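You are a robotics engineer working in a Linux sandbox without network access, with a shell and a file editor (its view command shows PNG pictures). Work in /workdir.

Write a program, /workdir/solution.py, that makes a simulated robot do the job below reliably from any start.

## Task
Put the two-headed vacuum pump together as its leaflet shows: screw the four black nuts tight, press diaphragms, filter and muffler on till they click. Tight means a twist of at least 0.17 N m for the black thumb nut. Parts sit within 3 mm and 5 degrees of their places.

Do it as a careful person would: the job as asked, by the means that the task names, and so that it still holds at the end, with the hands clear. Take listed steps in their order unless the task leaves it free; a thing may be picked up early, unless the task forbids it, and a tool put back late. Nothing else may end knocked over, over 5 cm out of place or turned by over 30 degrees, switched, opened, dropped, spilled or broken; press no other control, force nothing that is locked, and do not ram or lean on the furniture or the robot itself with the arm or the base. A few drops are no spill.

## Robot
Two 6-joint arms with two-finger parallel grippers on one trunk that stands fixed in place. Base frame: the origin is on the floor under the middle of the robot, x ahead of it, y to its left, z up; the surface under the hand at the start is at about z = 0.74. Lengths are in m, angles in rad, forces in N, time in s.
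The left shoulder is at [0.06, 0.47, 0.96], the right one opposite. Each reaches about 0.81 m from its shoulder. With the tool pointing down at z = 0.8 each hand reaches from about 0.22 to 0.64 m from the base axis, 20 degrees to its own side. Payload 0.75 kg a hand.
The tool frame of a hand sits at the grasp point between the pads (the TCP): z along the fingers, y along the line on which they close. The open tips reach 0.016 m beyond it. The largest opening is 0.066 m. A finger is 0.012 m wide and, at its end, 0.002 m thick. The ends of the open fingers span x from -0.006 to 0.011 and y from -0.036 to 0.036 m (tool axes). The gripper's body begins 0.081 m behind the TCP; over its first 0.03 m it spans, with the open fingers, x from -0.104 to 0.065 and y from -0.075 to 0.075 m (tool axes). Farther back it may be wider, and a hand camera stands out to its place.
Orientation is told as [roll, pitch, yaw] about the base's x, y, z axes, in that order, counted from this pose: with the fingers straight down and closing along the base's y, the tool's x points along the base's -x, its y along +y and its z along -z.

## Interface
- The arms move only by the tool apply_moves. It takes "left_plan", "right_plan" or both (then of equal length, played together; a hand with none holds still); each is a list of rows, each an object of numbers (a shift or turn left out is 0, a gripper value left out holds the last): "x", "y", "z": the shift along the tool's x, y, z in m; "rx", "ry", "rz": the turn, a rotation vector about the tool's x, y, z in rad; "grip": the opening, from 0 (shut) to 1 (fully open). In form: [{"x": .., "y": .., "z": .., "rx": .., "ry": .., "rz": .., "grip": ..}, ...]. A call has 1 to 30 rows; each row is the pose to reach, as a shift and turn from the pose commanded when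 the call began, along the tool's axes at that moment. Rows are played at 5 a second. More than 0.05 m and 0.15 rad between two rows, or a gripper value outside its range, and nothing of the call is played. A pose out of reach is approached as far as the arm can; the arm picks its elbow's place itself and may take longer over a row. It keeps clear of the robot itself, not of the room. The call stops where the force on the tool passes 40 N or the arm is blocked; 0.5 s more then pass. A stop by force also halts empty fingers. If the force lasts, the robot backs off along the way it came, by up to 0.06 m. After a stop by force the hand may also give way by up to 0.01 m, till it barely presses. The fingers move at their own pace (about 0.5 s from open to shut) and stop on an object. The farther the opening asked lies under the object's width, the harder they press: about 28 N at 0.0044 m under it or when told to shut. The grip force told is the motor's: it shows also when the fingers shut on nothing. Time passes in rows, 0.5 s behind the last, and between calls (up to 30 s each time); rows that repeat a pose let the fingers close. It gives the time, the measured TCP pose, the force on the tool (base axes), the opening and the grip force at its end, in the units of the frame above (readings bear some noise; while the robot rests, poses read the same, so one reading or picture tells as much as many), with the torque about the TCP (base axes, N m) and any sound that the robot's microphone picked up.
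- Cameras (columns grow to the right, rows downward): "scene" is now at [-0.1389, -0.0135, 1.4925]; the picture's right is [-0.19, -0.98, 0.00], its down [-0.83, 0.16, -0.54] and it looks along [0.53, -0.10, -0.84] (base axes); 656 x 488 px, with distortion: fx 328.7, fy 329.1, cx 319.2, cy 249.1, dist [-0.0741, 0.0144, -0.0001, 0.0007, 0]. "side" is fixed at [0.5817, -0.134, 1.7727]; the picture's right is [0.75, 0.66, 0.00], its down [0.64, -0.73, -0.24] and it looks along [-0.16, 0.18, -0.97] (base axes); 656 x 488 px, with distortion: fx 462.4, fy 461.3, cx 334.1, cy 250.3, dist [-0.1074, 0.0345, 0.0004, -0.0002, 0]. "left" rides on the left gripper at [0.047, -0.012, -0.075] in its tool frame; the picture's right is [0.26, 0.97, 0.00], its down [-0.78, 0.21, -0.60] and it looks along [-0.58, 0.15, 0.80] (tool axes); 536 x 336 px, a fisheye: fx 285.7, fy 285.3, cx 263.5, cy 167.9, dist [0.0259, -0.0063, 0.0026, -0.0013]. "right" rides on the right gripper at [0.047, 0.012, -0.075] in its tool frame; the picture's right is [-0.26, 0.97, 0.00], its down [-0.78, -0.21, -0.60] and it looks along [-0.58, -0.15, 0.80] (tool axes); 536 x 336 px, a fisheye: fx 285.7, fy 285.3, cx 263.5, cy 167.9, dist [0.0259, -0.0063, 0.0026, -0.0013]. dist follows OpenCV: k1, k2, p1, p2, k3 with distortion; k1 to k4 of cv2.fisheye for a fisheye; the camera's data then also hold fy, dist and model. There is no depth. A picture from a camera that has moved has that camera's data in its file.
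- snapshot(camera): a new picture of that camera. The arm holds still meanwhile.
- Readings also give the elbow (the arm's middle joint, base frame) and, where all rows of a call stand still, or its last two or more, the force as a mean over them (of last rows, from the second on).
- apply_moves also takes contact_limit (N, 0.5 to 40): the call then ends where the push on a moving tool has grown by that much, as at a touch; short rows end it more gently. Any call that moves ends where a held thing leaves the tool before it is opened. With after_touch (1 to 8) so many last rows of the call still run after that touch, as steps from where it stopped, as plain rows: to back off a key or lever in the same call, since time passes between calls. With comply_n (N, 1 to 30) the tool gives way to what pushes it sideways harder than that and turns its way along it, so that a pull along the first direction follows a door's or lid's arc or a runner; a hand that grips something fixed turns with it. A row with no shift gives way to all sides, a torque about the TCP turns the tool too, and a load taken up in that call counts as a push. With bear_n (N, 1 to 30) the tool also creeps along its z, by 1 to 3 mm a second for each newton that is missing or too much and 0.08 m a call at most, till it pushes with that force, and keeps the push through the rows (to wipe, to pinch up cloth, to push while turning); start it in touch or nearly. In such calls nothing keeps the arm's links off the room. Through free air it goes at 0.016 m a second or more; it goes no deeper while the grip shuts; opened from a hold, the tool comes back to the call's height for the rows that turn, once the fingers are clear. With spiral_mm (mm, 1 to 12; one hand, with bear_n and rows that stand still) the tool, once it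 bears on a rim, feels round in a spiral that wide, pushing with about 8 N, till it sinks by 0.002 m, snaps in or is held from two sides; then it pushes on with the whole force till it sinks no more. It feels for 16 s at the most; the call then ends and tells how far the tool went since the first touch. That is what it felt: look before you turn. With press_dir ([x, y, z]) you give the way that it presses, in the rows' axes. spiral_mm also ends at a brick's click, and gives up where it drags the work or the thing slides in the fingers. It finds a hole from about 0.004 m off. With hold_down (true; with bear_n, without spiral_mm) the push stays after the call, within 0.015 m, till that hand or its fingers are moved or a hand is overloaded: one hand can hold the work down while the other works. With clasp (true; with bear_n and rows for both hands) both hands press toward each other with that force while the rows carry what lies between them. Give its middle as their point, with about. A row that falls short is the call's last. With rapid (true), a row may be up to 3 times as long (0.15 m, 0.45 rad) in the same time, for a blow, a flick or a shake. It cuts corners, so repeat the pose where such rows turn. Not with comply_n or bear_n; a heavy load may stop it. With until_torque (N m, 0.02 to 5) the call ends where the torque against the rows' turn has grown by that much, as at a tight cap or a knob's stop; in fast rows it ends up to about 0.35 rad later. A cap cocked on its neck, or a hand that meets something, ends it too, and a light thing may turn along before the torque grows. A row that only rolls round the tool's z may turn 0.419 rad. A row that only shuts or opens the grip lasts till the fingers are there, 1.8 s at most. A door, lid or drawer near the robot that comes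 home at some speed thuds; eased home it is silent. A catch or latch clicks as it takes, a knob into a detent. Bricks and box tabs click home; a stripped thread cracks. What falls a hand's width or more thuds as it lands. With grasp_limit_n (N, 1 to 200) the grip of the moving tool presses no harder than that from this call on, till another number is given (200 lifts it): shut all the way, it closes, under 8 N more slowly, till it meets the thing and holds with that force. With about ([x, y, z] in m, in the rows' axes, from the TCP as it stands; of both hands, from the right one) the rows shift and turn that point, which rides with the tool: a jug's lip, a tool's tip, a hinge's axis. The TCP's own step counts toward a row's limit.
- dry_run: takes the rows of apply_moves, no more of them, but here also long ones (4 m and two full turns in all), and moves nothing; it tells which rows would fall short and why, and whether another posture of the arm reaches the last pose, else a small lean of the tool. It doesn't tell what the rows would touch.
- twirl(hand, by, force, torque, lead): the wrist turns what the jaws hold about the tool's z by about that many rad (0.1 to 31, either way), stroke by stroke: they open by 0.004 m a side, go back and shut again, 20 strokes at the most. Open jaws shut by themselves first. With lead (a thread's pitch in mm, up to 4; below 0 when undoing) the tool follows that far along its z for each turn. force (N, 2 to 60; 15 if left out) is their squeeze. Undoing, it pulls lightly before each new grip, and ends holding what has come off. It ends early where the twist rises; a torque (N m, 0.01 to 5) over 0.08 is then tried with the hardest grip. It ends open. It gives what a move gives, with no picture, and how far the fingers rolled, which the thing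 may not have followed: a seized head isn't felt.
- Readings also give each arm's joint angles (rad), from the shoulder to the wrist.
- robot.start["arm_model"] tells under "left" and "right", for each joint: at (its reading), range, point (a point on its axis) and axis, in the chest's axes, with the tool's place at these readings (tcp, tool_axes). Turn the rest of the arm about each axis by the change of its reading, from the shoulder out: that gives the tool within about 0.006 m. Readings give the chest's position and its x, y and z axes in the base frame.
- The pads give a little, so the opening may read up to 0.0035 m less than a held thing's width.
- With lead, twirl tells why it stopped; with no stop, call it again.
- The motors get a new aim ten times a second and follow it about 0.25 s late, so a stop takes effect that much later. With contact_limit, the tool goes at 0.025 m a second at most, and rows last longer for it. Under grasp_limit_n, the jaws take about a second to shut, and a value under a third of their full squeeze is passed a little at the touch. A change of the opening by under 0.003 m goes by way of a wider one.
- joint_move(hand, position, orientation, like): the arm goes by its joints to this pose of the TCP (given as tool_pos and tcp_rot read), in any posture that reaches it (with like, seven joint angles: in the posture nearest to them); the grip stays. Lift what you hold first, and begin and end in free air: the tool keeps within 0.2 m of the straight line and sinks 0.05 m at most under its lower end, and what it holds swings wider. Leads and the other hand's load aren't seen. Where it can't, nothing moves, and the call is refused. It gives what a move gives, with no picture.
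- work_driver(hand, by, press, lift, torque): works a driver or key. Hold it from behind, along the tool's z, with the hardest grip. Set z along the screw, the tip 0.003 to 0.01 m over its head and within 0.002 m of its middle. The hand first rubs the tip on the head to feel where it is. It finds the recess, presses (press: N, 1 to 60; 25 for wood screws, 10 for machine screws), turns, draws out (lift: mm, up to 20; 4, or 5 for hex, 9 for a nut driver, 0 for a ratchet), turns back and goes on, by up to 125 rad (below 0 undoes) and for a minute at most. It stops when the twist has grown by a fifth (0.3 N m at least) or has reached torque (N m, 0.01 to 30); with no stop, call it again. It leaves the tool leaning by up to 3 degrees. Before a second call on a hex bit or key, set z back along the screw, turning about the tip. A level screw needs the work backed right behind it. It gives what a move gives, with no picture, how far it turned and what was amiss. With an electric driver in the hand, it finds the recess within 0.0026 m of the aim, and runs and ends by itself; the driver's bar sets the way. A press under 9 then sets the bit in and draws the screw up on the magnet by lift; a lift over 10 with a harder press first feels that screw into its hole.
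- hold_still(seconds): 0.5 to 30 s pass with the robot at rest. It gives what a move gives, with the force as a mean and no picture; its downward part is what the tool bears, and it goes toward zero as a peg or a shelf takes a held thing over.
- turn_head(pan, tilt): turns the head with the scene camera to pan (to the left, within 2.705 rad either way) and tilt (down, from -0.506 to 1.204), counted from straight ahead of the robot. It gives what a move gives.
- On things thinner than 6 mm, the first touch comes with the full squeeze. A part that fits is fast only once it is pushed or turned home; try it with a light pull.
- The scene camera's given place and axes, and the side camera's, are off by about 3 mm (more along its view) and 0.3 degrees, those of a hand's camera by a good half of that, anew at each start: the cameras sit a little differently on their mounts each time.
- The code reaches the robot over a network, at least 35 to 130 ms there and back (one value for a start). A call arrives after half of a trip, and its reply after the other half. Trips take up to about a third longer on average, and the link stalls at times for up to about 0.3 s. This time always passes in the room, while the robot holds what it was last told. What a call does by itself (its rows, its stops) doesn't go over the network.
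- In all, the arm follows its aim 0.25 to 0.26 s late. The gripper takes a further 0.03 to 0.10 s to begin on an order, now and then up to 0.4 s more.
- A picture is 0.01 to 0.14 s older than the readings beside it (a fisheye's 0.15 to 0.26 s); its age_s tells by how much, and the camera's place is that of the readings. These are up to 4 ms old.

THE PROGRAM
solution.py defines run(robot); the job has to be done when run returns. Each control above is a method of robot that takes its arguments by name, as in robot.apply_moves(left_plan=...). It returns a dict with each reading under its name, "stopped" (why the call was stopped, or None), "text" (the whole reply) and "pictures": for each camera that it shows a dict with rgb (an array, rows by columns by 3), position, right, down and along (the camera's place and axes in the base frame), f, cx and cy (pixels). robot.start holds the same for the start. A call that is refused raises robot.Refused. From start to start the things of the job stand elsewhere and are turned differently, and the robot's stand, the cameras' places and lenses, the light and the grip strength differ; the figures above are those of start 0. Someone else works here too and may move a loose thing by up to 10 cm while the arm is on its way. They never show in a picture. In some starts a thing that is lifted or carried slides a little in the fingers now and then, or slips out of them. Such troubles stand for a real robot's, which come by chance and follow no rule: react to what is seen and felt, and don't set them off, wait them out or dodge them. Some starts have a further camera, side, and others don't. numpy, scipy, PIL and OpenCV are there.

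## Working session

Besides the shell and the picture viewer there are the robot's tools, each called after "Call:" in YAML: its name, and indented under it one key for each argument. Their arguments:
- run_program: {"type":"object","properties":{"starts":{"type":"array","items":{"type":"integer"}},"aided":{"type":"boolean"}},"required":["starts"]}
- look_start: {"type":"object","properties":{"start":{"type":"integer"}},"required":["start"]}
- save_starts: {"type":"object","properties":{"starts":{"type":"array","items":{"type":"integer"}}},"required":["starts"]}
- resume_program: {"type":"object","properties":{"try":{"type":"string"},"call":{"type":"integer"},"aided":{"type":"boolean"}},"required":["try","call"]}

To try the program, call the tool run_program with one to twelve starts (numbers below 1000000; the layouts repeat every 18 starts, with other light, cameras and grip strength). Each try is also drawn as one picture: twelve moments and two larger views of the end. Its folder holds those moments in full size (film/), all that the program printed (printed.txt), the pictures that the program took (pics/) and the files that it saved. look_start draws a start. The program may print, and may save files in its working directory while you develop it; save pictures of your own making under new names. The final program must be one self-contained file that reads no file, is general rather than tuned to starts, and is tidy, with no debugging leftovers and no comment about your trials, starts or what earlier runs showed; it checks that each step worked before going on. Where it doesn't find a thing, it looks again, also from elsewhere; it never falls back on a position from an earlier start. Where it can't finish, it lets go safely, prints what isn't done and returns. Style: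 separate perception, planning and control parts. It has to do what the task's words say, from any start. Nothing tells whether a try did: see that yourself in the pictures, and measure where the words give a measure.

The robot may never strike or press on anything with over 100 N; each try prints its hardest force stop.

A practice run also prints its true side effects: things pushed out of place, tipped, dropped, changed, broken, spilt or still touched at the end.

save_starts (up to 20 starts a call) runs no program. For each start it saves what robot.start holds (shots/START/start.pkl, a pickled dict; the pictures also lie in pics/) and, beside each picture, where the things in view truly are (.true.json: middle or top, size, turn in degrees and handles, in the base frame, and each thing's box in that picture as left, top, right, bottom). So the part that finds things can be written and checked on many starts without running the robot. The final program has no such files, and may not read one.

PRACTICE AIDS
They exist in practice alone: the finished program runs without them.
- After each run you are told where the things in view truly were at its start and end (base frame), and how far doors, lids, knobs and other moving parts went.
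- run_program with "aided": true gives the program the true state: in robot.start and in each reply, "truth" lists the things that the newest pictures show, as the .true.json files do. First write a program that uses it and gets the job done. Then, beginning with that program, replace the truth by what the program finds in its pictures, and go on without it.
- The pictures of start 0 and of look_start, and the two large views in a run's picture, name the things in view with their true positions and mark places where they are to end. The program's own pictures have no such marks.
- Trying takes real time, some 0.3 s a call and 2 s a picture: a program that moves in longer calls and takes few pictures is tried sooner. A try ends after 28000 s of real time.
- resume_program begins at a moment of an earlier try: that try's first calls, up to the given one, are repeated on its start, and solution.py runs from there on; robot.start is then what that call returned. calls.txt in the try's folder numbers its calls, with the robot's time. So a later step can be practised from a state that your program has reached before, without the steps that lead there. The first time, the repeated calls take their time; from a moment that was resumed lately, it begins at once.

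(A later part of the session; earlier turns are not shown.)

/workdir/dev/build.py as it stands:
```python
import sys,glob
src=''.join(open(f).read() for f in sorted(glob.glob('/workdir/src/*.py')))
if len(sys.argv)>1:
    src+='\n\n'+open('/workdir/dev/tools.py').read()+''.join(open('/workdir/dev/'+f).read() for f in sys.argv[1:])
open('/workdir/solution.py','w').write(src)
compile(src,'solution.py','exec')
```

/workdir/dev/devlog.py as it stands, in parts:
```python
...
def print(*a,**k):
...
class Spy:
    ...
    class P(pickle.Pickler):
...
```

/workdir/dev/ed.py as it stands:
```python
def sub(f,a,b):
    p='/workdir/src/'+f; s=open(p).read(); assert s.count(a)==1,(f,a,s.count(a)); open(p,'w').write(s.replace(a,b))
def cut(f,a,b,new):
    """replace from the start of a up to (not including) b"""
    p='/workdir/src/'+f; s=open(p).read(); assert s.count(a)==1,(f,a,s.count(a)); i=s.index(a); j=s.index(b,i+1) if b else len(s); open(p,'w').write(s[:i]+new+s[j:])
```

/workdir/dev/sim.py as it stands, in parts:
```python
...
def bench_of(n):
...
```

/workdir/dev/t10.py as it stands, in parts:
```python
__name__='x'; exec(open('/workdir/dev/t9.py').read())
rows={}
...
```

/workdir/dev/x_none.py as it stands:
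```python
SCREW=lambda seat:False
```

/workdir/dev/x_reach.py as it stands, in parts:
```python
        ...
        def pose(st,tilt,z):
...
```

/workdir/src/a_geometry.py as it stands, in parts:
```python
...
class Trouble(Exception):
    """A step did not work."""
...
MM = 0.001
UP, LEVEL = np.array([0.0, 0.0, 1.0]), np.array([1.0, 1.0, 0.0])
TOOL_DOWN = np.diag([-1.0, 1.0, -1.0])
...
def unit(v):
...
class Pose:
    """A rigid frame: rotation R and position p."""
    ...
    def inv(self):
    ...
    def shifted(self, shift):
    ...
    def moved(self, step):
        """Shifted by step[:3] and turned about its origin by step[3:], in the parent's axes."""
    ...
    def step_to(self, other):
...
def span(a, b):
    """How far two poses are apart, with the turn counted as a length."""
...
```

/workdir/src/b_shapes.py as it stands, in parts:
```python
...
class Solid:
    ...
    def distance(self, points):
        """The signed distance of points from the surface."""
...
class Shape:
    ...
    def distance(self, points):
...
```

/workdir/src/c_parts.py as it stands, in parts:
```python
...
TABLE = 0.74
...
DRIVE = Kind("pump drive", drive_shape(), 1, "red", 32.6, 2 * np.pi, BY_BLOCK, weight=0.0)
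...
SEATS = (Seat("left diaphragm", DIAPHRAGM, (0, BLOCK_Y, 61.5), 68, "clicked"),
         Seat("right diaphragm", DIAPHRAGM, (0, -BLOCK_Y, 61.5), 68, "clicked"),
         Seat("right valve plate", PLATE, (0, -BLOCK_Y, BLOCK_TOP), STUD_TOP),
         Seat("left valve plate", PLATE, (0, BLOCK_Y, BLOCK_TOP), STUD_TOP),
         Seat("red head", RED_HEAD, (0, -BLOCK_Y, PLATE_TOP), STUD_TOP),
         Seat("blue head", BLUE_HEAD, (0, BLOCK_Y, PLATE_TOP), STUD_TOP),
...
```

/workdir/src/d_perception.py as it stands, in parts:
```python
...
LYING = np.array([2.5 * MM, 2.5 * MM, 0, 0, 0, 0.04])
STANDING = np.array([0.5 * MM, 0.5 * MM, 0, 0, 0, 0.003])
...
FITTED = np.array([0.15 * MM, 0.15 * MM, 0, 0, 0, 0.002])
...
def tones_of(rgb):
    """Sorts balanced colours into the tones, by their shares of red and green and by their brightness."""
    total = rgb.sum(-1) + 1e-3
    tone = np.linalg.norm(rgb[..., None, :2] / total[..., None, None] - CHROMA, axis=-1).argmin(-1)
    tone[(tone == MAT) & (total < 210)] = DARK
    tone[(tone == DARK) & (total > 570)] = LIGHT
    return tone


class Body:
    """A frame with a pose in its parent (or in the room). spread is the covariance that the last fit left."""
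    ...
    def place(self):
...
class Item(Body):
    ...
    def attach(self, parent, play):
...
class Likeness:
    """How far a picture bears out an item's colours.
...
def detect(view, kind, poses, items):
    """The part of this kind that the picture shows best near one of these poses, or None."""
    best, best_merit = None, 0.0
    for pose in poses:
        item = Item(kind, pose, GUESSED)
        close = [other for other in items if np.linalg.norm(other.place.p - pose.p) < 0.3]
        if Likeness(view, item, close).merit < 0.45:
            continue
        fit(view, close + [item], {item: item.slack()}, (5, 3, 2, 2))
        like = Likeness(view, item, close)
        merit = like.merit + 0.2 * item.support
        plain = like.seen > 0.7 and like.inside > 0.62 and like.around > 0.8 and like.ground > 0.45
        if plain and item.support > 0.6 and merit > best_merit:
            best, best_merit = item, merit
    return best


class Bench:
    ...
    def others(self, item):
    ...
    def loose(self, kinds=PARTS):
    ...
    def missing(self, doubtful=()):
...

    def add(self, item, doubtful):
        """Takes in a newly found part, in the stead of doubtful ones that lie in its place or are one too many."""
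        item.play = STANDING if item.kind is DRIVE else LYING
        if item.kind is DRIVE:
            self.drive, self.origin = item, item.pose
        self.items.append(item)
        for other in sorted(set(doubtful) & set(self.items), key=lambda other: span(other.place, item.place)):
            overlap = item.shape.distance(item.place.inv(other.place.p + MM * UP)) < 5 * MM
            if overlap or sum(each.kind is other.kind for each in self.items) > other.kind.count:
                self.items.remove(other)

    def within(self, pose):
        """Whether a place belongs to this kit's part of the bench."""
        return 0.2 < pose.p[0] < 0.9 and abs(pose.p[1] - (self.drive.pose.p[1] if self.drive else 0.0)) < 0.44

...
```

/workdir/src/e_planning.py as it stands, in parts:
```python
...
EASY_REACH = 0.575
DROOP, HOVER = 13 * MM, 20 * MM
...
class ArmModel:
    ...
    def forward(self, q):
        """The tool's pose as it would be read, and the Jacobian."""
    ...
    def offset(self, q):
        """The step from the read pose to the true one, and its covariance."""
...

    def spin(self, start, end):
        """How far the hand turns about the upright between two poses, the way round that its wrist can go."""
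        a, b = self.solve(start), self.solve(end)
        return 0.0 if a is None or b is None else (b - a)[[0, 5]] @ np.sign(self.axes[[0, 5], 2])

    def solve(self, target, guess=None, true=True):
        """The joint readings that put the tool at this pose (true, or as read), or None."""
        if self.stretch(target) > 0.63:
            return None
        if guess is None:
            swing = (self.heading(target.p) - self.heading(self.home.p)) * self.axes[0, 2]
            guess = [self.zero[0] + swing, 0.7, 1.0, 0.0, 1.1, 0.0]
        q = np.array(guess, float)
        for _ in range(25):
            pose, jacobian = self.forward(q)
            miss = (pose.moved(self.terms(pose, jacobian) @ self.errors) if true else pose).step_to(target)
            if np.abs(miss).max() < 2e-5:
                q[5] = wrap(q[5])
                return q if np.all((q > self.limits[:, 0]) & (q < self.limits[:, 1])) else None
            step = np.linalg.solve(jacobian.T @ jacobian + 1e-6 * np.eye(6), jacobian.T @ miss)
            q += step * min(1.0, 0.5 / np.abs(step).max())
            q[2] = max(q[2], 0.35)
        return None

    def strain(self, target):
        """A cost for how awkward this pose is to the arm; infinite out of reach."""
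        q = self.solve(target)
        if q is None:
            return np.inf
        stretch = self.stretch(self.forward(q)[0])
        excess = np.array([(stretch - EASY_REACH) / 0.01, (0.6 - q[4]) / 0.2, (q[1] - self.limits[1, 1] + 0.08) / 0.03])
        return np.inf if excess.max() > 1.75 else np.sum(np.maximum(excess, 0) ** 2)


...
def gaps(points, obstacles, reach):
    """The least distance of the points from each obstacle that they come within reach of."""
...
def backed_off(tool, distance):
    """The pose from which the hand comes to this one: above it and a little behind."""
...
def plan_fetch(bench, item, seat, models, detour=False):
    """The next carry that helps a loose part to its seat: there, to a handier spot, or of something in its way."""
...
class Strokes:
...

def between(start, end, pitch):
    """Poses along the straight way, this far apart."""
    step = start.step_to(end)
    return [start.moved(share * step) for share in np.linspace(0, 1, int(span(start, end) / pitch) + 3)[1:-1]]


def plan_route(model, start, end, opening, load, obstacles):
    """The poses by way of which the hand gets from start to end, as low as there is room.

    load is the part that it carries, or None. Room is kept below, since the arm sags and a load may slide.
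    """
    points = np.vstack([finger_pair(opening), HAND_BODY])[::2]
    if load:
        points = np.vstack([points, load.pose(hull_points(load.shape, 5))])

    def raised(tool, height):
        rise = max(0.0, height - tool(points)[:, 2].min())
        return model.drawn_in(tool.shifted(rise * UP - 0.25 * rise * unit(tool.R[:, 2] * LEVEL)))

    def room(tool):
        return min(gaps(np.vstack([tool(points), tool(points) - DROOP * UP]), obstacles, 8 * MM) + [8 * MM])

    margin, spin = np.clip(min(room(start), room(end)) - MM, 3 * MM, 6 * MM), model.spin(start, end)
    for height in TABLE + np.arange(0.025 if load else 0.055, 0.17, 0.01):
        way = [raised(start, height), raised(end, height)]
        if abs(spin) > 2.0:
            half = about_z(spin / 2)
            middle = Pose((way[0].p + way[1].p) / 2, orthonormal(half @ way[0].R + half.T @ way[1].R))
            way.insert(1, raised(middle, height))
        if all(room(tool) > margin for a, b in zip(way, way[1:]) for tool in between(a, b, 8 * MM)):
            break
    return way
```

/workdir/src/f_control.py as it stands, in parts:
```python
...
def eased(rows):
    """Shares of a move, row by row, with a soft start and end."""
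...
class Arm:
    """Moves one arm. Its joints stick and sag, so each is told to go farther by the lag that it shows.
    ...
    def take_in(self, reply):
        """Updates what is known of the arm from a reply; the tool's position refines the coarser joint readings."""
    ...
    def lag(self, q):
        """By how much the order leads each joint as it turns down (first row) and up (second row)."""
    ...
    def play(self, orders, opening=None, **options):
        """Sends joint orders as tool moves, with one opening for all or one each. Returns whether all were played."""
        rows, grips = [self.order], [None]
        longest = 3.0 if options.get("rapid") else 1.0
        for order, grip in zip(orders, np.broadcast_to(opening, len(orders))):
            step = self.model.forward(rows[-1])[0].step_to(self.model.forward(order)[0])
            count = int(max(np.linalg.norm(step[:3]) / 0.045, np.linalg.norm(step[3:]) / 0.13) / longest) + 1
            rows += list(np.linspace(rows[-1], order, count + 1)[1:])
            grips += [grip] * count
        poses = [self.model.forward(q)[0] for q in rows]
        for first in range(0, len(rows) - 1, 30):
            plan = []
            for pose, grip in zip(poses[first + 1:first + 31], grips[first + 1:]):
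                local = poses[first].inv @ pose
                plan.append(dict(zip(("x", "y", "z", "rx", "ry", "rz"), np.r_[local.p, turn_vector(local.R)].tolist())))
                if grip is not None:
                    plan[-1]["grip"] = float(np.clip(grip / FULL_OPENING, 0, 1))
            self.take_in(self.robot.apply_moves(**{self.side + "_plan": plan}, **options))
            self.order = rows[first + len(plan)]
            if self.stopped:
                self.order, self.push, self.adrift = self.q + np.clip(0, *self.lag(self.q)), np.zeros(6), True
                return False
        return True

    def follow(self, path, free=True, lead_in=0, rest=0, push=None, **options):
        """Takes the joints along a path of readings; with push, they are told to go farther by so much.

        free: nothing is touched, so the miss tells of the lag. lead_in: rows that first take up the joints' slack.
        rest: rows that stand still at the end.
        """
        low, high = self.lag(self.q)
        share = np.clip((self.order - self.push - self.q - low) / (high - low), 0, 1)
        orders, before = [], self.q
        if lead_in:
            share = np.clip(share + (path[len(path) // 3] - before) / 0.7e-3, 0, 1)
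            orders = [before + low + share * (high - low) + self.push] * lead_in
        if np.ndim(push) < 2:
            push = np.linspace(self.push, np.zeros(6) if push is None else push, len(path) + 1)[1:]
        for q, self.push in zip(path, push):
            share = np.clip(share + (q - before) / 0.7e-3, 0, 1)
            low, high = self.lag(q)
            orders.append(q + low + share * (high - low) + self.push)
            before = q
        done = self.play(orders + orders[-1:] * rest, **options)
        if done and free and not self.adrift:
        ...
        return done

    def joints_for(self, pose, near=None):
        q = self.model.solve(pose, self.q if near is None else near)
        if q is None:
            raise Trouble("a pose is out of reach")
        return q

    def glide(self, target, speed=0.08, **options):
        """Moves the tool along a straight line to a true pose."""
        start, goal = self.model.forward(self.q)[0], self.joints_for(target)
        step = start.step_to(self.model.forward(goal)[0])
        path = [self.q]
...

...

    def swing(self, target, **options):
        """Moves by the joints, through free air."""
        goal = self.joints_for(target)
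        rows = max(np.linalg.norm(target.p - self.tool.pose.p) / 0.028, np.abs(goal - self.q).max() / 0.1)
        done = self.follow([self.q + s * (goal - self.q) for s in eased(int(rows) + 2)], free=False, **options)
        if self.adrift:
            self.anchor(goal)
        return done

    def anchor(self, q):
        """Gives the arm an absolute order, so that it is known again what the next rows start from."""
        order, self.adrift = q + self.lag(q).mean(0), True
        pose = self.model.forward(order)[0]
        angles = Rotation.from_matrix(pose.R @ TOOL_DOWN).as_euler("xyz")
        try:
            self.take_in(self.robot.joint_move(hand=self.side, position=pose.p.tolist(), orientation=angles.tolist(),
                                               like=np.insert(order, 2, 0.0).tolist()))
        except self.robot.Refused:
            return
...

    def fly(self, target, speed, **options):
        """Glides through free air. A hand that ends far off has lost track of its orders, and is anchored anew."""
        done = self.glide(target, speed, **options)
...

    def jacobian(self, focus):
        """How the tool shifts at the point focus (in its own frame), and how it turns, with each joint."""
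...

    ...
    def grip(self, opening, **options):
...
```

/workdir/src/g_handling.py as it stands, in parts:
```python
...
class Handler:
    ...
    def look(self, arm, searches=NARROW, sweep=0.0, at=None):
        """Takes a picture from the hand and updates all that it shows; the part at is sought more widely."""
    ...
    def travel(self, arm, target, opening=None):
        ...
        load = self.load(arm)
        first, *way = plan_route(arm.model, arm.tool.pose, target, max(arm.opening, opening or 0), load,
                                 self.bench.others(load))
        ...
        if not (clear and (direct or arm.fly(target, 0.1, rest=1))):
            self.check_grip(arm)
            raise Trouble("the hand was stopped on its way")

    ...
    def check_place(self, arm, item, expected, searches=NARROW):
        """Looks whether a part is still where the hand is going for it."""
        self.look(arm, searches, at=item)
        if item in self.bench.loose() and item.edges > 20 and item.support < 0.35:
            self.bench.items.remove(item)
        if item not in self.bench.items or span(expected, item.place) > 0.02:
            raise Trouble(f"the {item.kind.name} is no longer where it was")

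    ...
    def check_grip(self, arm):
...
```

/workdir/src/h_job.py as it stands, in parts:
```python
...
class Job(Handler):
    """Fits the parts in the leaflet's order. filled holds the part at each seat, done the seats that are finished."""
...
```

```bash
cd /workdir && cat > /tmp/e3.py <<'E'
import sys; sys.path.insert(0,'/workdir/dev')
from ed import *
sub('d_perception.py','(total < 210)','(total < 230)')
sub('d_perception.py','like.inside > 0.62 and','like.inside > 0.57 and')
sub('d_perception.py','merit = like.merit + 0.2 * item.support','merit = like.merit + 0.2 * item.support + 0.3 * like.ground')
cut('d_perception.py','    def add(self, item, doubtful):','    def within','''    def add(self, item, doubtful):
        """Takes in a newly found part, in the stead of any in its place, and of doubtful ones that are one too many."""
        item.play = STANDING if item.kind is DRIVE else LYING
        if item.kind is DRIVE:
            self.drive, self.origin = item, item.pose
        for other in sorted(self.loose(), key=lambda other: span(other.place, item.place)):
            overlap = min(a.shape.distance(a.place.inv(b.place.p + MM * UP)) for a, b in ((item, other), (other, item)))
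            surplus = other.kind is item.kind and other in doubtful and item.kind not in self.missing()
            if overlap < 5 * MM or surplus:
                self.items.remove(other)
        self.items.append(item)

''')
E
python3 /tmp/e3.py; export OMP_NUM_THREADS=1 OPENBLAS_NUM_THREADS=1; python3 dev/t10.py | grep -A3 "nut g\|pipe g\|drive g\|plate g"; python3 dev/t9.py runs shots
```

```text
valve plate guess fit m0 seen inside around ground support
  lost [[43.0, 14.0, 13.0], [60.0, 22.0, 24.0]]
  min [0.16 0.13 0.47 1.   0.94 0.8  0.8  0.82] 
  p10 [0.68 0.28 0.58 1.   0.96 0.82 0.82 0.93] 
--
link pipe guess fit m0 seen inside around ground support
  lost []
  min [1.83 0.21 0.66 0.96 0.6  0.96 0.75 0.74] 
  p10 [2.69 0.26 0.78 0.98 0.81 0.97 0.77 0.8 ] 
--
black thumb nut guess fit m0 seen inside around ground support
  lost []
  min [0.04 0.06 0.63 1.   0.66 0.97 0.97 0.76] 
  p10 [1.16 0.44 0.72 1.   0.74 1.   1.   0.82] 
--
pump drive guess fit m0 seen inside around ground support
  lost []
  min [1.21 0.13 0.87 1.   0.88 1.   0.79 0.83] 
  p10 [1.61 0.59 0.88 1.   0.93 1.   0.83 0.84] 
runs 31 no drive []
false [(1, [('umb nut', 642, -154)]), (54, [('umb nut', 663, -89)])]
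missed Counter({'aphragm': 15, 'umb nut': 2, 'e plate': 2})
[(0, [('aphragm', 662, -94)]), (1, [('aphragm', 650, -146), ('umb nut', 325, -123)]), (13, [('aphragm', 633, -103)]), (27, [('aphragm', 649, -104)]), (28, [('aphragm', 648, -97)]), (34, [('aphragm', 636, 70)]), (43, [('e plate', 537, 142)]), (50, [('aphragm', 636, -130)]), (52, [('aphragm', 636, 70)]), (54, [('aphragm', 662, -94), ('umb nut', 361, -104)]), (60, [('e plate', 581, -201), ('aphragm', 668, -195)]), (63, [('aphragm', 649, -104)]), (64, [('aphragm', 648, -97)]), (67, [('aphragm', 633, -103)]), (68, [('aphragm', 636, -130)]), (70, [('aphragm', 636, 70)])]
shots 98 no drive []
false [(1003, [(' filter', 651, -219)]), (1037, [('aphragm', 705, -322)]), (1059, [('aphragm', 645, -337)])]
missed Counter({'aphragm': 98, 'e plate': 43, ' filter': 27, 'muffler': 7})
```

```bash
cd /workdir && cat > /tmp/e4.py <<'E'
import sys; sys.path.insert(0,'/workdir/dev')
from ed import *
sub('d_perception.py','(total < 230)','(total < 220)')
sub('g_handling.py','''        self.look(arm, searches, at=item)
        if item in self.bench.loose() and item.edges > 20 and item.support < 0.35:
            self.bench.items.remove(item)
''','''        like = Likeness(self.look(arm, searches, at=item), item, self.bench.items)
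        belied = (item.edges > 20 and item.support < 0.35) or (like.seen > 0.4 and like.inside < 0.5)
        if belied and item in self.bench.loose():
            self.bench.items.remove(item)
''')
cut('e_planning.py','    def spin(self, start, end):','    def solve(','''    def passage(self, start, end, pitch):
        """The poses, about this far apart, that the tool passes as the joints swing from start to end; or None."""
        a, b = self.solve(start), self.solve(end)
        if a is None or b is None:
            return None
        count = int(max(span(start, end) / pitch, np.abs(b - a).max() / 0.08)) + 3
        return [self.forward(q)[0].moved(self.offset(q)[0]) for q in np.linspace(a, b, count)[1:-1]]

''')
sub('e_planning.py','''        """The joint readings that put the tool at this pose (true, or as read), or None."""''',
'''        """The joint readings that put the tool at this pose (true, or as read) with elbow and wrist bent; or None."""''')
sub('e_planning.py','''            q[2] = max(q[2], 0.35)
''','''            q[2], q[4] = max(q[2], 0.35), max(q[4], 0.1)
''')
sub('e_planning.py','''        excess = np.array([(stretch - EASY_REACH) / 0.01, (0.6 - q[4]) / 0.2, (q[1] - self.limits[1, 1] + 0.08) / 0.03])
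''','''        excess = np.array([(stretch - EASY_REACH) / 0.01, (q[1] - self.limits[1, 1] + 0.08) / 0.03,
                           (abs(q[3]) - 1.1) / 0.25, (0.6 - q[4]) / 0.2])
''')
cut('e_planning.py','def between(start, end, pitch):','def plan_route','')
sub('e_planning.py','''    """The poses by way of which the hand gets from start to end, as low as there is room.
''','''    """The poses over start and over end between which the hand can swing by its joints, as low as there is room.
''')
cut('e_planning.py','    def room(tool):',None,'''    def room(tool):
        sunk = np.vstack([tool(points), tool(points) - DROOP * UP])
        return min(gaps(sunk, obstacles, 8 * MM) + [8 * MM, sunk[:, 2].min() - TABLE])

    margin = np.clip(min(room(start), room(end)) - MM, 3 * MM, 6 * MM)
    for height in TABLE + np.arange(0.025 if load else 0.055, 0.17, 0.01):
        way = raised(start, height), raised(end, height)
        passage = model.passage(*way, 8 * MM)
        if passage and all(room(tool) > margin for tool in passage):
            break
    return way
''')
cut('f_control.py','            self.take_in(self.robot.apply_moves(','    def follow(','''            try:
                self.take_in(self.robot.apply_moves(**{self.side + "_plan": plan}, **options))
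            except self.robot.Refused as refusal:
                raise Trouble(f"a move was refused ({refusal})") from refusal
            self.order = rows[first + len(plan)]
            if self.stopped or np.abs(self.order - self.q).max() > 0.3:
                self.order, self.push, self.adrift = self.q + np.clip(0, *self.lag(self.q)), np.zeros(6), True
                return False
        return True

''')
sub('f_control.py','''    def joints_for(self, pose, near=None):
        q = self.model.solve(pose, self.q if near is None else near)
''','''    def joints_for(self, pose, near=None):
        q = self.model.solve(pose, near)
''')
sub('f_control.py','self.model.forward(self.q)[0], self.joints_for(target)','self.model.forward(self.q)[0], self.joints_for(target, self.q)')
cut('f_control.py','    def swing(self, target','    def anchor(','''    def swing(self, target, **options):
        """Moves by the joints, through free air."""
        goal = self.joints_for(target)
        rows = max(np.linalg.norm(target.p - self.tool.pose.p) / 0.028, np.abs(goal - self.q).max() / 0.14)
        done = self.follow([self.q + s * (goal - self.q) for s in eased(int(rows) + 2)], free=False, **options)
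        return done and self.arrive(target)

    def fly(self, target, speed, **options):
        """Moves along a straight line, through free air."""
        return self.glide(target, speed, **options) and self.arrive(target)

    def arrive(self, target):
        """Ends a move through free air. A hand that is far off has lost track of its orders, and is anchored anew."""
        if self.adrift or np.linalg.norm(self.tool.pose.p - target.p) > 7 * MM:
            self.anchor(self.joints_for(target))
        return np.linalg.norm(self.tool.pose.p - target.p) < 0.03

''')
cut('f_control.py','''    def fly(self, target, speed, **options):
        """Glides''','    def jacobian(','')
cut('g_handling.py','        first, *way = plan_route','            self.check_grip(arm)\n            raise Trouble("the hand was stopped','''        rise, over = plan_route(arm.model, arm.tool.pose, target, max(arm.opening, opening or 0), load,
                                self.bench.others(load))
        direct = span(over, target) <= 3 * MM
        if not ((span(arm.tool.pose, rise) <= 3 * MM or arm.fly(rise, 0.12, free=False))
                and arm.swing(over, opening=opening, rest=int(direct)) and (direct or arm.fly(target, 0.1, rest=1))):
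''')
E
python3 /tmp/e4.py; sed -n '/def travel/,/def use/p' src/g_handling.py; cat dev/t6.py | head -30
```

```text
    def travel(self, arm, target, opening=None):
        """Up, across and down to a pose."""
        load = self.load(arm)
        rise, over = plan_route(arm.model, arm.tool.pose, target, max(arm.opening, opening or 0), load,
                                self.bench.others(load))
        direct = span(over, target) <= 3 * MM
        if not ((span(arm.tool.pose, rise) <= 3 * MM or arm.fly(rise, 0.12, free=False))
                and arm.swing(over, opening=opening, rest=int(direct)) and (direct or arm.fly(target, 0.1, rest=1))):
            self.check_grip(arm)
            raise Trouble("the hand was stopped on its way")

    def park(self, arm):
        if arm.tool.pose.p[2] < TABLE + 0.16:
            arm.glide(backed_off(arm.tool.pose, TABLE + 0.17 - arm.tool.pose.p[2]), 0.12, free=False)
        arm.swing(Pose([0.3, np.sign(arm.model.shoulder[1]) * 0.34, TABLE + 0.26], TOOL_DOWN), opening=FULL_OPENING)

    def use(self, arm):
exec(open('/workdir/dev/sim.py').read())
rng=np.random.default_rng(int(sys.argv[1]))
for n in range(int(sys.argv[1]),18,2):
    b,models=bench_of(n); item=max(b.loose([DIAPHRAGM]),key=lambda i:i.place.p[1]); p0=item.pose
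    for _ in range(50):
        a=np.arctan2(p0.p[1],p0.p[0])-np.pi/2+rng.uniform(-.3,.3); item.pose=p0.shifted(rng.uniform(.07,.1)*np.array([np.cos(a),np.sin(a),0]))
        if free(b,item): break
    t0=time.time(); at=(item.pose.p[:2]*1e3).round(); print(n,at,*play(b,models,SEATS[:2]),f'{time.time()-t0:.0f}s',flush=True)
```

```bash
cd /workdir && cat > /tmp/e5.py <<'E'
import sys; sys.path.insert(0,'/workdir/dev')
from ed import *
cut('e_planning.py','    def room(tool):',None,'''    def room(tool):
        return min(gaps(np.vstack([tool(points), tool(points) - DROOP * UP]), obstacles, 8 * MM) + [8 * MM])

    margin = np.clip(min(room(start), room(end)) - MM, 3 * MM, 6 * MM)
    for height in TABLE + np.arange(0.025 if load else 0.055, 0.17, 0.01):
        way = raised(start, height), raised(end, height)
        passage = model.passage(*way, 8 * MM)
        if passage and all(tool(points)[:, 2].min() > TABLE + 0.02 and room(tool) > margin for tool in passage):
            break
    return way
''')
E
python3 /tmp/e5.py; cat > dev/t11.py <<'E'
# offline: whole job's plans and routes for each layout
exec(open('/workdir/dev/sim.py').read())
from multiprocessing import Pool
def route(b,m,a,c,opening,load):
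    calls=[0]; P=m.passage
    def counted(*x): calls[0]+=1; calls.append(P(*x)); return calls[-1]
    m.passage=counted; way=plan_route(m,a,c,opening,load,b.others(load)); del m.passage
    bad='' if calls[-1] else '!UNSOLVED'
    if calls[0]>=(15 if load else 12): bad+='!TOP'
    for p,q in ((a,way[0]),(way[1],c)):
        for s in np.linspace(0,1,5):
            r=m.solve(p.moved(s*p.step_to(q)))
            if r is None or r[4]<.25: bad+='!LEG'; break
    return f'{calls[0]}{bad}'
def job(n):
    b,models=bench_of(n); story=[]; t0=time.time(); at={}
    for seat in SEATS:
        place=b.drive.pose(seat.pose.p*[1,3,1])
        for _ in range(8):
            parts=sorted(b.loose([seat.kind]),key=lambda i:np.linalg.norm(i.place.p-place))
            if not parts: story.append('none'); break
            plan=next(filter(None,(plan_fetch(b,i,seat,models) for i in parts)),None)
            if plan is None: return n,story+['FAIL '+seat.name]
            m,it=plan.model,plan.item; home=Pose([0.3,np.sign(m.shoulder[1])*0.34,TABLE+0.26],TOOL_DOWN)
            r1=route(b,m,at.get(m,home),backed_off(it.place@plan.grip,.04),plan.hold.opening,None); r2=''
            if it is not b.drive:
                keep=it.pose; src=(it.place@plan.grip).shifted(.015*UP); it.parent=Body(src); it.pose=plan.grip.inv
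                r2=route(b,m,src,plan.goal.shifted((.015 if plan.is_relay else seat.mouth+HOVER)*UP)@plan.grip,plan.hold.width,it); it.parent=None; it.pose=keep
            at={m:backed_off(plan.goal@plan.grip,.04)}
            tag=f"{it.kind.name.split()[-1][:3]}{'LR'[m is models[1]]}{plan.cost:.0f}"+(f'({r1},{r2})' if '!' in r1+r2 or VERB else '')
            if isinstance(plan,Raking):
                plan.part.pose=plan.part.pose.shifted(plan.pull-.017*unit(plan.pull)); story.append(f'RAKE-{tag}{(plan.part.pose.p[:2]*1e3).round()}')
            elif it is b.drive: b.drive.pose=plan.goal; story.append(f'SHIFT{((plan.goal.p-b.origin.p)[:2]*1e3).round()}')
            elif plan.is_relay: it.pose=plan.goal; story.append('r-'+tag)
            else:
                it.pose=plan.goal; it.attach(b.drive,FITTED)
                if plan.cost>9 or '(' in tag: story.append(tag)
                break
        else: return n,story+['LOOP '+seat.name]
    return n,story+[f'{time.time()-t0:.0f}s']
VERB=0
if __name__=='__main__':
    with Pool(2) as P:
        for n,s in P.imap(job,[int(a) for a in sys.argv[1:]] or range(18)): print(n,*s,flush=True)
E
export OMP_NUM_THREADS=1 OPENBLAS_NUM_THREADS=1; time python3 dev/t11.py
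```

```text
0 SHIFT[-30.  15.] diaR16 r-heaL11 r-heaR11 SHIFT[ 0. 15.] r-pipR17 pipR10 r-filR9 r-mufL10 64s
1 diaL11 r-plaL23 r-heaL15 r-heaR23 r-pipR15 filR11 r-mufL8 53s
2 r-plaL21 r-heaL13 r-heaR14 pipR11 filR11 r-mufL11 36s
3 diaL11 r-plaL20 r-heaL36 heaR26(1,15!TOP) r-heaR34 filR11 r-mufL7 47s
4 r-plaR18 r-heaL11 r-heaR14 r-pipL15 filR11 r-mufL10 46s
5 r-plaR17 r-plaL14 r-heaL18 r-heaR30 r-pipL17 filR11 r-mufL10 52s
6 r-heaL23 heaR15 r-heaR25 heaL15 r-pipR15 filR11 r-mufL11 60s
7 r-heaL11 r-heaR16 pipR14 filR14 r-mufL11 43s
8 r-plaL23 r-heaL15 r-heaR28 filR11 r-mufL10 37s
9 diaR18 r-heaL13 r-heaR14 pipR13 filR11 r-mufL11 51s
10 SHIFT[-15.   5.] diaR17 r-heaL14 r-heaR13 r-pipL19 r-mufL8 56s
11 diaL11 r-plaR18 r-plaL24 plaL9 r-heaL11 r-heaR16 pipR10 filR11 r-mufL14 36s
12 r-heaL11 r-heaR15 r-pipR16 filR11 r-mufL9 41s
13 SHIFT[-15.  10.] diaR10 r-plaL19 r-heaL12 r-heaR15 r-pipL21 filR10 r-mufL11 49s
14 diaL10 r-plaL20 r-heaL12 r-heaR22 r-pipR15 filR11 r-mufL12 42s
15 r-heaL9 r-heaR12 r-pipR15 filR11 r-mufL10 38s
16 diaL19 r-plaR18 r-heaL16 r-heaR15 r-pipR19 filR11 r-mufL7 54s
17 diaL14 plaR15 r-heaL12 r-heaR15 r-pipR15 filR11 r-mufL11 53s
real	7m12.881s
user	14m6.029s
sys	0m2.918s
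```

```bash
cd /workdir && cat >> dev/devlog.py <<'E'
_follow2=Arm.follow
def follow2(self,path,free=True,**kw):
    rec=dict(side=self.side,q0=self.q,o0=self.order,end=np.array(path[-1]),n=len(path),free=free,adrift=self.adrift,trim=self.trim.copy(),burden=self.burden,rest=kw.get('rest',0),lead=kw.get('lead_in',0),caller=sys._getframe(1).f_code.co_name)
    r=_follow2(self,path,free=free,**kw)
    rec.update(q=self.q,order=self.order,push=self.push,done=r,call=self.robot.n,lag=self.lag(self.q)-self.trim,J=self.model.forward(self.q)[1])
    with open('lag.pkl','ab') as f: pickle.dump(rec,f)
    return r
Arm.follow=follow2
_anchor2=Arm.anchor
def anchor2(self,q):
    _anchor2(self,q)
    with open('lag.pkl','ab') as f: pickle.dump(dict(side=self.side,anchor=not self.adrift,call=self.robot.n),f)
Arm.anchor=anchor2
_check_place=Job.check_place
def check_place(self,arm,item,*a):
    L=Job.look; V=[]
    Job.look=lambda *x,**k:(V.append(L(*x,**k)),V[-1])[1]
    try: _check_place(self,arm,item,*a)
    finally:
        Job.look=L
        if V: l=Likeness(V[0],item,self.bench.items); print(f'    PLACE {item.kind.name.split()[-1]} {item.edges} {item.support:.2f} {l.seen:.2f} {l.inside:.2f} {l.around:.2f}')
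Job.check_place=check_place
E
python3 dev/build.py devlog.py x_none.py
```

```text
(no output)
```

Call:
run_program:
  starts: [60,64,68,57,72,77,83,88]
  aided: true

```text
start 60: the simulator could not run this start; take another

start 64: the simulator could not run this start; take another

start 68: the simulator could not run this start; take another

start 57: the simulator could not run this start; take another

start 72: the simulator could not run this start; take another

start 77: the simulator could not run this start; take another

start 83: the simulator could not run this start; take another

start 88: the simulator could not run this start; take another
```

```bash
cd /workdir; ls -d runs/03*; ls -la runs/032_start60 2>/dev/null; python3 -c "
import importlib.util as u
s=u.spec_from_file_location('s','/workdir/solution.py'); m=u.module_from_spec(s); s.loader.exec_module(m); print('loads', m.run)"; df -h /workdir /tmp | cat; du -sh runs shots; free -m; ps aux --sort=-%mem | head -6 | cut -c1-160
```

```text
runs/030_start11
runs/030_start3
runs/031_start54
runs/031_start55
runs/031_start60
runs/031_start63
runs/031_start64
runs/031_start66
runs/031_start67
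runs/031_start68
runs/031_start70
runs/031_start71
loads <function run at 0x7f7eb216d6c0>
Filesystem      Size  Used Avail Use% Mounted on
/dev/vda        252G  9.7G   72G  12% /
/dev/vda        252G  9.7G   72G  12% /
7.8G	runs
405M	shots
               total        used        free      shared  buff/cache   available
Mem:            3987         366        2727          13        1129        3620
Swap:              0           0           0
USER       PID %CPU %MEM    VSZ   RSS TTY      STAT START   TIME COMMAND
root         1  0.3  0.3  69528 14504 ?        S<Ll Dec21   1:28 /process_api --firecracker-init --addr 0.0.0.0:2024 --max-ws-buffer-size 32768 --block-local-co
agent      568  0.0  0.1   5940  5000 ?        Ss   Dec21   0:00 bash /dev/fd/3
agent     7847  0.0  0.1   7112  4224 ?        R    00:53   0:00 ps aux --sort=-%mem
agent     7849  0.0  0.0   7696  3368 ?        S    00:53   0:00 cut -c1-160
```

Call:
run_program:
  starts: [78,82]
  aided: true

```text
start 78: the program ran to its end; ended at 637 s after 473 calls; force stops 0; side effects: none; picture: runs/037_start78/film.png
truly, at the start (base frame, m): valve plate middle [0.561, 0.147, 0.745], turned -93.0 degrees; blue pump head middle [0.494, -0.297, 0.752], turned -113.0 degrees; valve plate middle [0.581, -0.201, 0.745], turned -90.0 degrees; red pump head middle [0.511, 0.236, 0.752], turned -106.0 degrees; link pipe middle [0.431, -0.011, 0.753], turned -87.0 degrees; pump diaphragm middle [0.607, 0.218, 0.747], turned -90.0 degrees; black thumb nut middle [0.381, 0.047, 0.747], turned -78.0 degrees; black thumb nut middle [0.366, 0.115, 0.747], turned -63.0 degrees; pump diaphragm middle [0.668, -0.195, 0.747], turned -90.0 degrees; black thumb nut middle [0.378, -0.032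, 0.747], turned -110.0 degrees; black thumb nut middle [0.368, -0.106, 0.747], turned -96.0 degrees; inlet filter middle [0.608, -0.278, 0.76], turned -99.0 degrees; exhaust muffler middle [0.669, 0.203, 0.755], turned -59.0 degrees; pump drive middle [0.54, -0.025, 0.79], turned -90.0 degrees
truly, at the end (base frame, m): valve plate middle [0.54, 0.045, 0.811], turned -90.0 degrees; blue pump head middle [0.539, 0.044, 0.828], turned -90.0 degrees; valve plate middle [0.539, -0.095, 0.811], turned -90.0 degrees; red pump head middle [0.54, -0.095, 0.828], turned -90.0 degrees; link pipe middle [0.539, -0.025, 0.841], turned -89.0 degrees; pump diaphragm middle [0.54, 0.045, 0.808], turned -92.0 degrees; black thumb nut middle [0.5, 0.045, 0.841], turned -67.0 degrees; black thumb nut middle [0.58, 0.045, 0.841], turned -104.0 degrees; pump diaphragm middle [0.539, -0.095, 0.808], turned -43.0 degrees; black thumb nut middle [0.499, -0.095, 0.841], turned -133.0 degrees; black thumb nut middle [0.579, -0.095, 0.841], turned -155.0 degrees; inlet filter middle [0.539, 0.06, 0.851], turned -106.0 degrees; exhaust muffler middle [0.54, -0.111, 0.847], turned -124.0 degrees; ejector silencer middle [0.43, -0.575, 0.754], turned -90.0 degrees; cup stem middle [0.56, -0.445, 0.769], turned 90.0 degrees; cup stem middle [0.56, -0.485, 0.769], turned 90.0 degrees
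The pump is put together.
END calls 473 t 637.4 cpu 82.942602089

start 82: the program ran to its end; ended at 698 s after 536 calls; force stops 3, the hardest at 40 N; side effects: none; picture: runs/037_start82/film.png
truly, at the start (base frame, m): valve plate middle [0.55, 0.144, 0.745], turned -88.0 degrees; blue pump head middle [0.58, -0.322, 0.752], turned -121.0 degrees; valve plate middle [0.525, -0.192, 0.745], turned -87.0 degrees; red pump head middle [0.531, 0.235, 0.752], turned -79.0 degrees; link pipe middle [0.434, -0.031, 0.753], turned -68.0 degrees; pump diaphragm middle [0.655, 0.157, 0.747], turned -98.0 degrees; black thumb nut middle [0.377, 0.088, 0.747], turned -95.0 degrees; black thumb nut middle [0.308, 0.01, 0.747], turned -52.0 degrees; pump diaphragm middle [0.648, -0.097, 0.747], turned -96.0 degrees; black thumb nut middle [0.364, -0.028, 0.747], turned -112.0 degrees; black thumb nut middle [0.411, -0.232, 0.747], turned -106.0 degrees; inlet filter middle [0.735, -0.266, 0.76], turned -95.0 degrees; exhaust muffler middle [0.632, 0.268, 0.755], turned -82.0 degrees; pump drive middle [0.54, -0.025, 0.79], turned -90.0 degrees
truly, at the end (base frame, m): valve plate middle [0.53, 0.046, 0.811], turned -87.0 degrees; blue pump head middle [0.529, 0.046, 0.828], turned -88.0 degrees; valve plate middle [0.536, -0.092, 0.811], turned -88.0 degrees; red pump head middle [0.535, -0.094, 0.828], turned -88.0 degrees; link pipe middle [0.532, -0.024, 0.841], turned -87.0 degrees; pump diaphragm middle [0.53, 0.047, 0.808], turned -130.0 degrees; black thumb nut middle [0.57, 0.049, 0.841], turned -130.0 degrees; black thumb nut middle [0.496, -0.095, 0.841], turned -68.0 degrees; pump diaphragm middle [0.536, -0.093, 0.808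], turned -89.0 degrees; black thumb nut middle [0.49, 0.045, 0.841], turned -94.0 degrees; black thumb nut middle [0.576, -0.091, 0.841], turned -40.0 degrees; inlet filter middle [0.528, 0.062, 0.851], turned -74.0 degrees; exhaust muffler middle [0.536, -0.11, 0.847], turned -125.0 degrees; ejector silencer middle [0.43, -0.575, 0.754], turned -90.0 degrees; cup stem middle [0.56, -0.445, 0.769], turned 90.0 degrees; cup stem middle [0.56, -0.485, 0.769], turned 90.0 degrees
The pump is put together.
END calls 536 t 697.9 cpu 83.168470258
```

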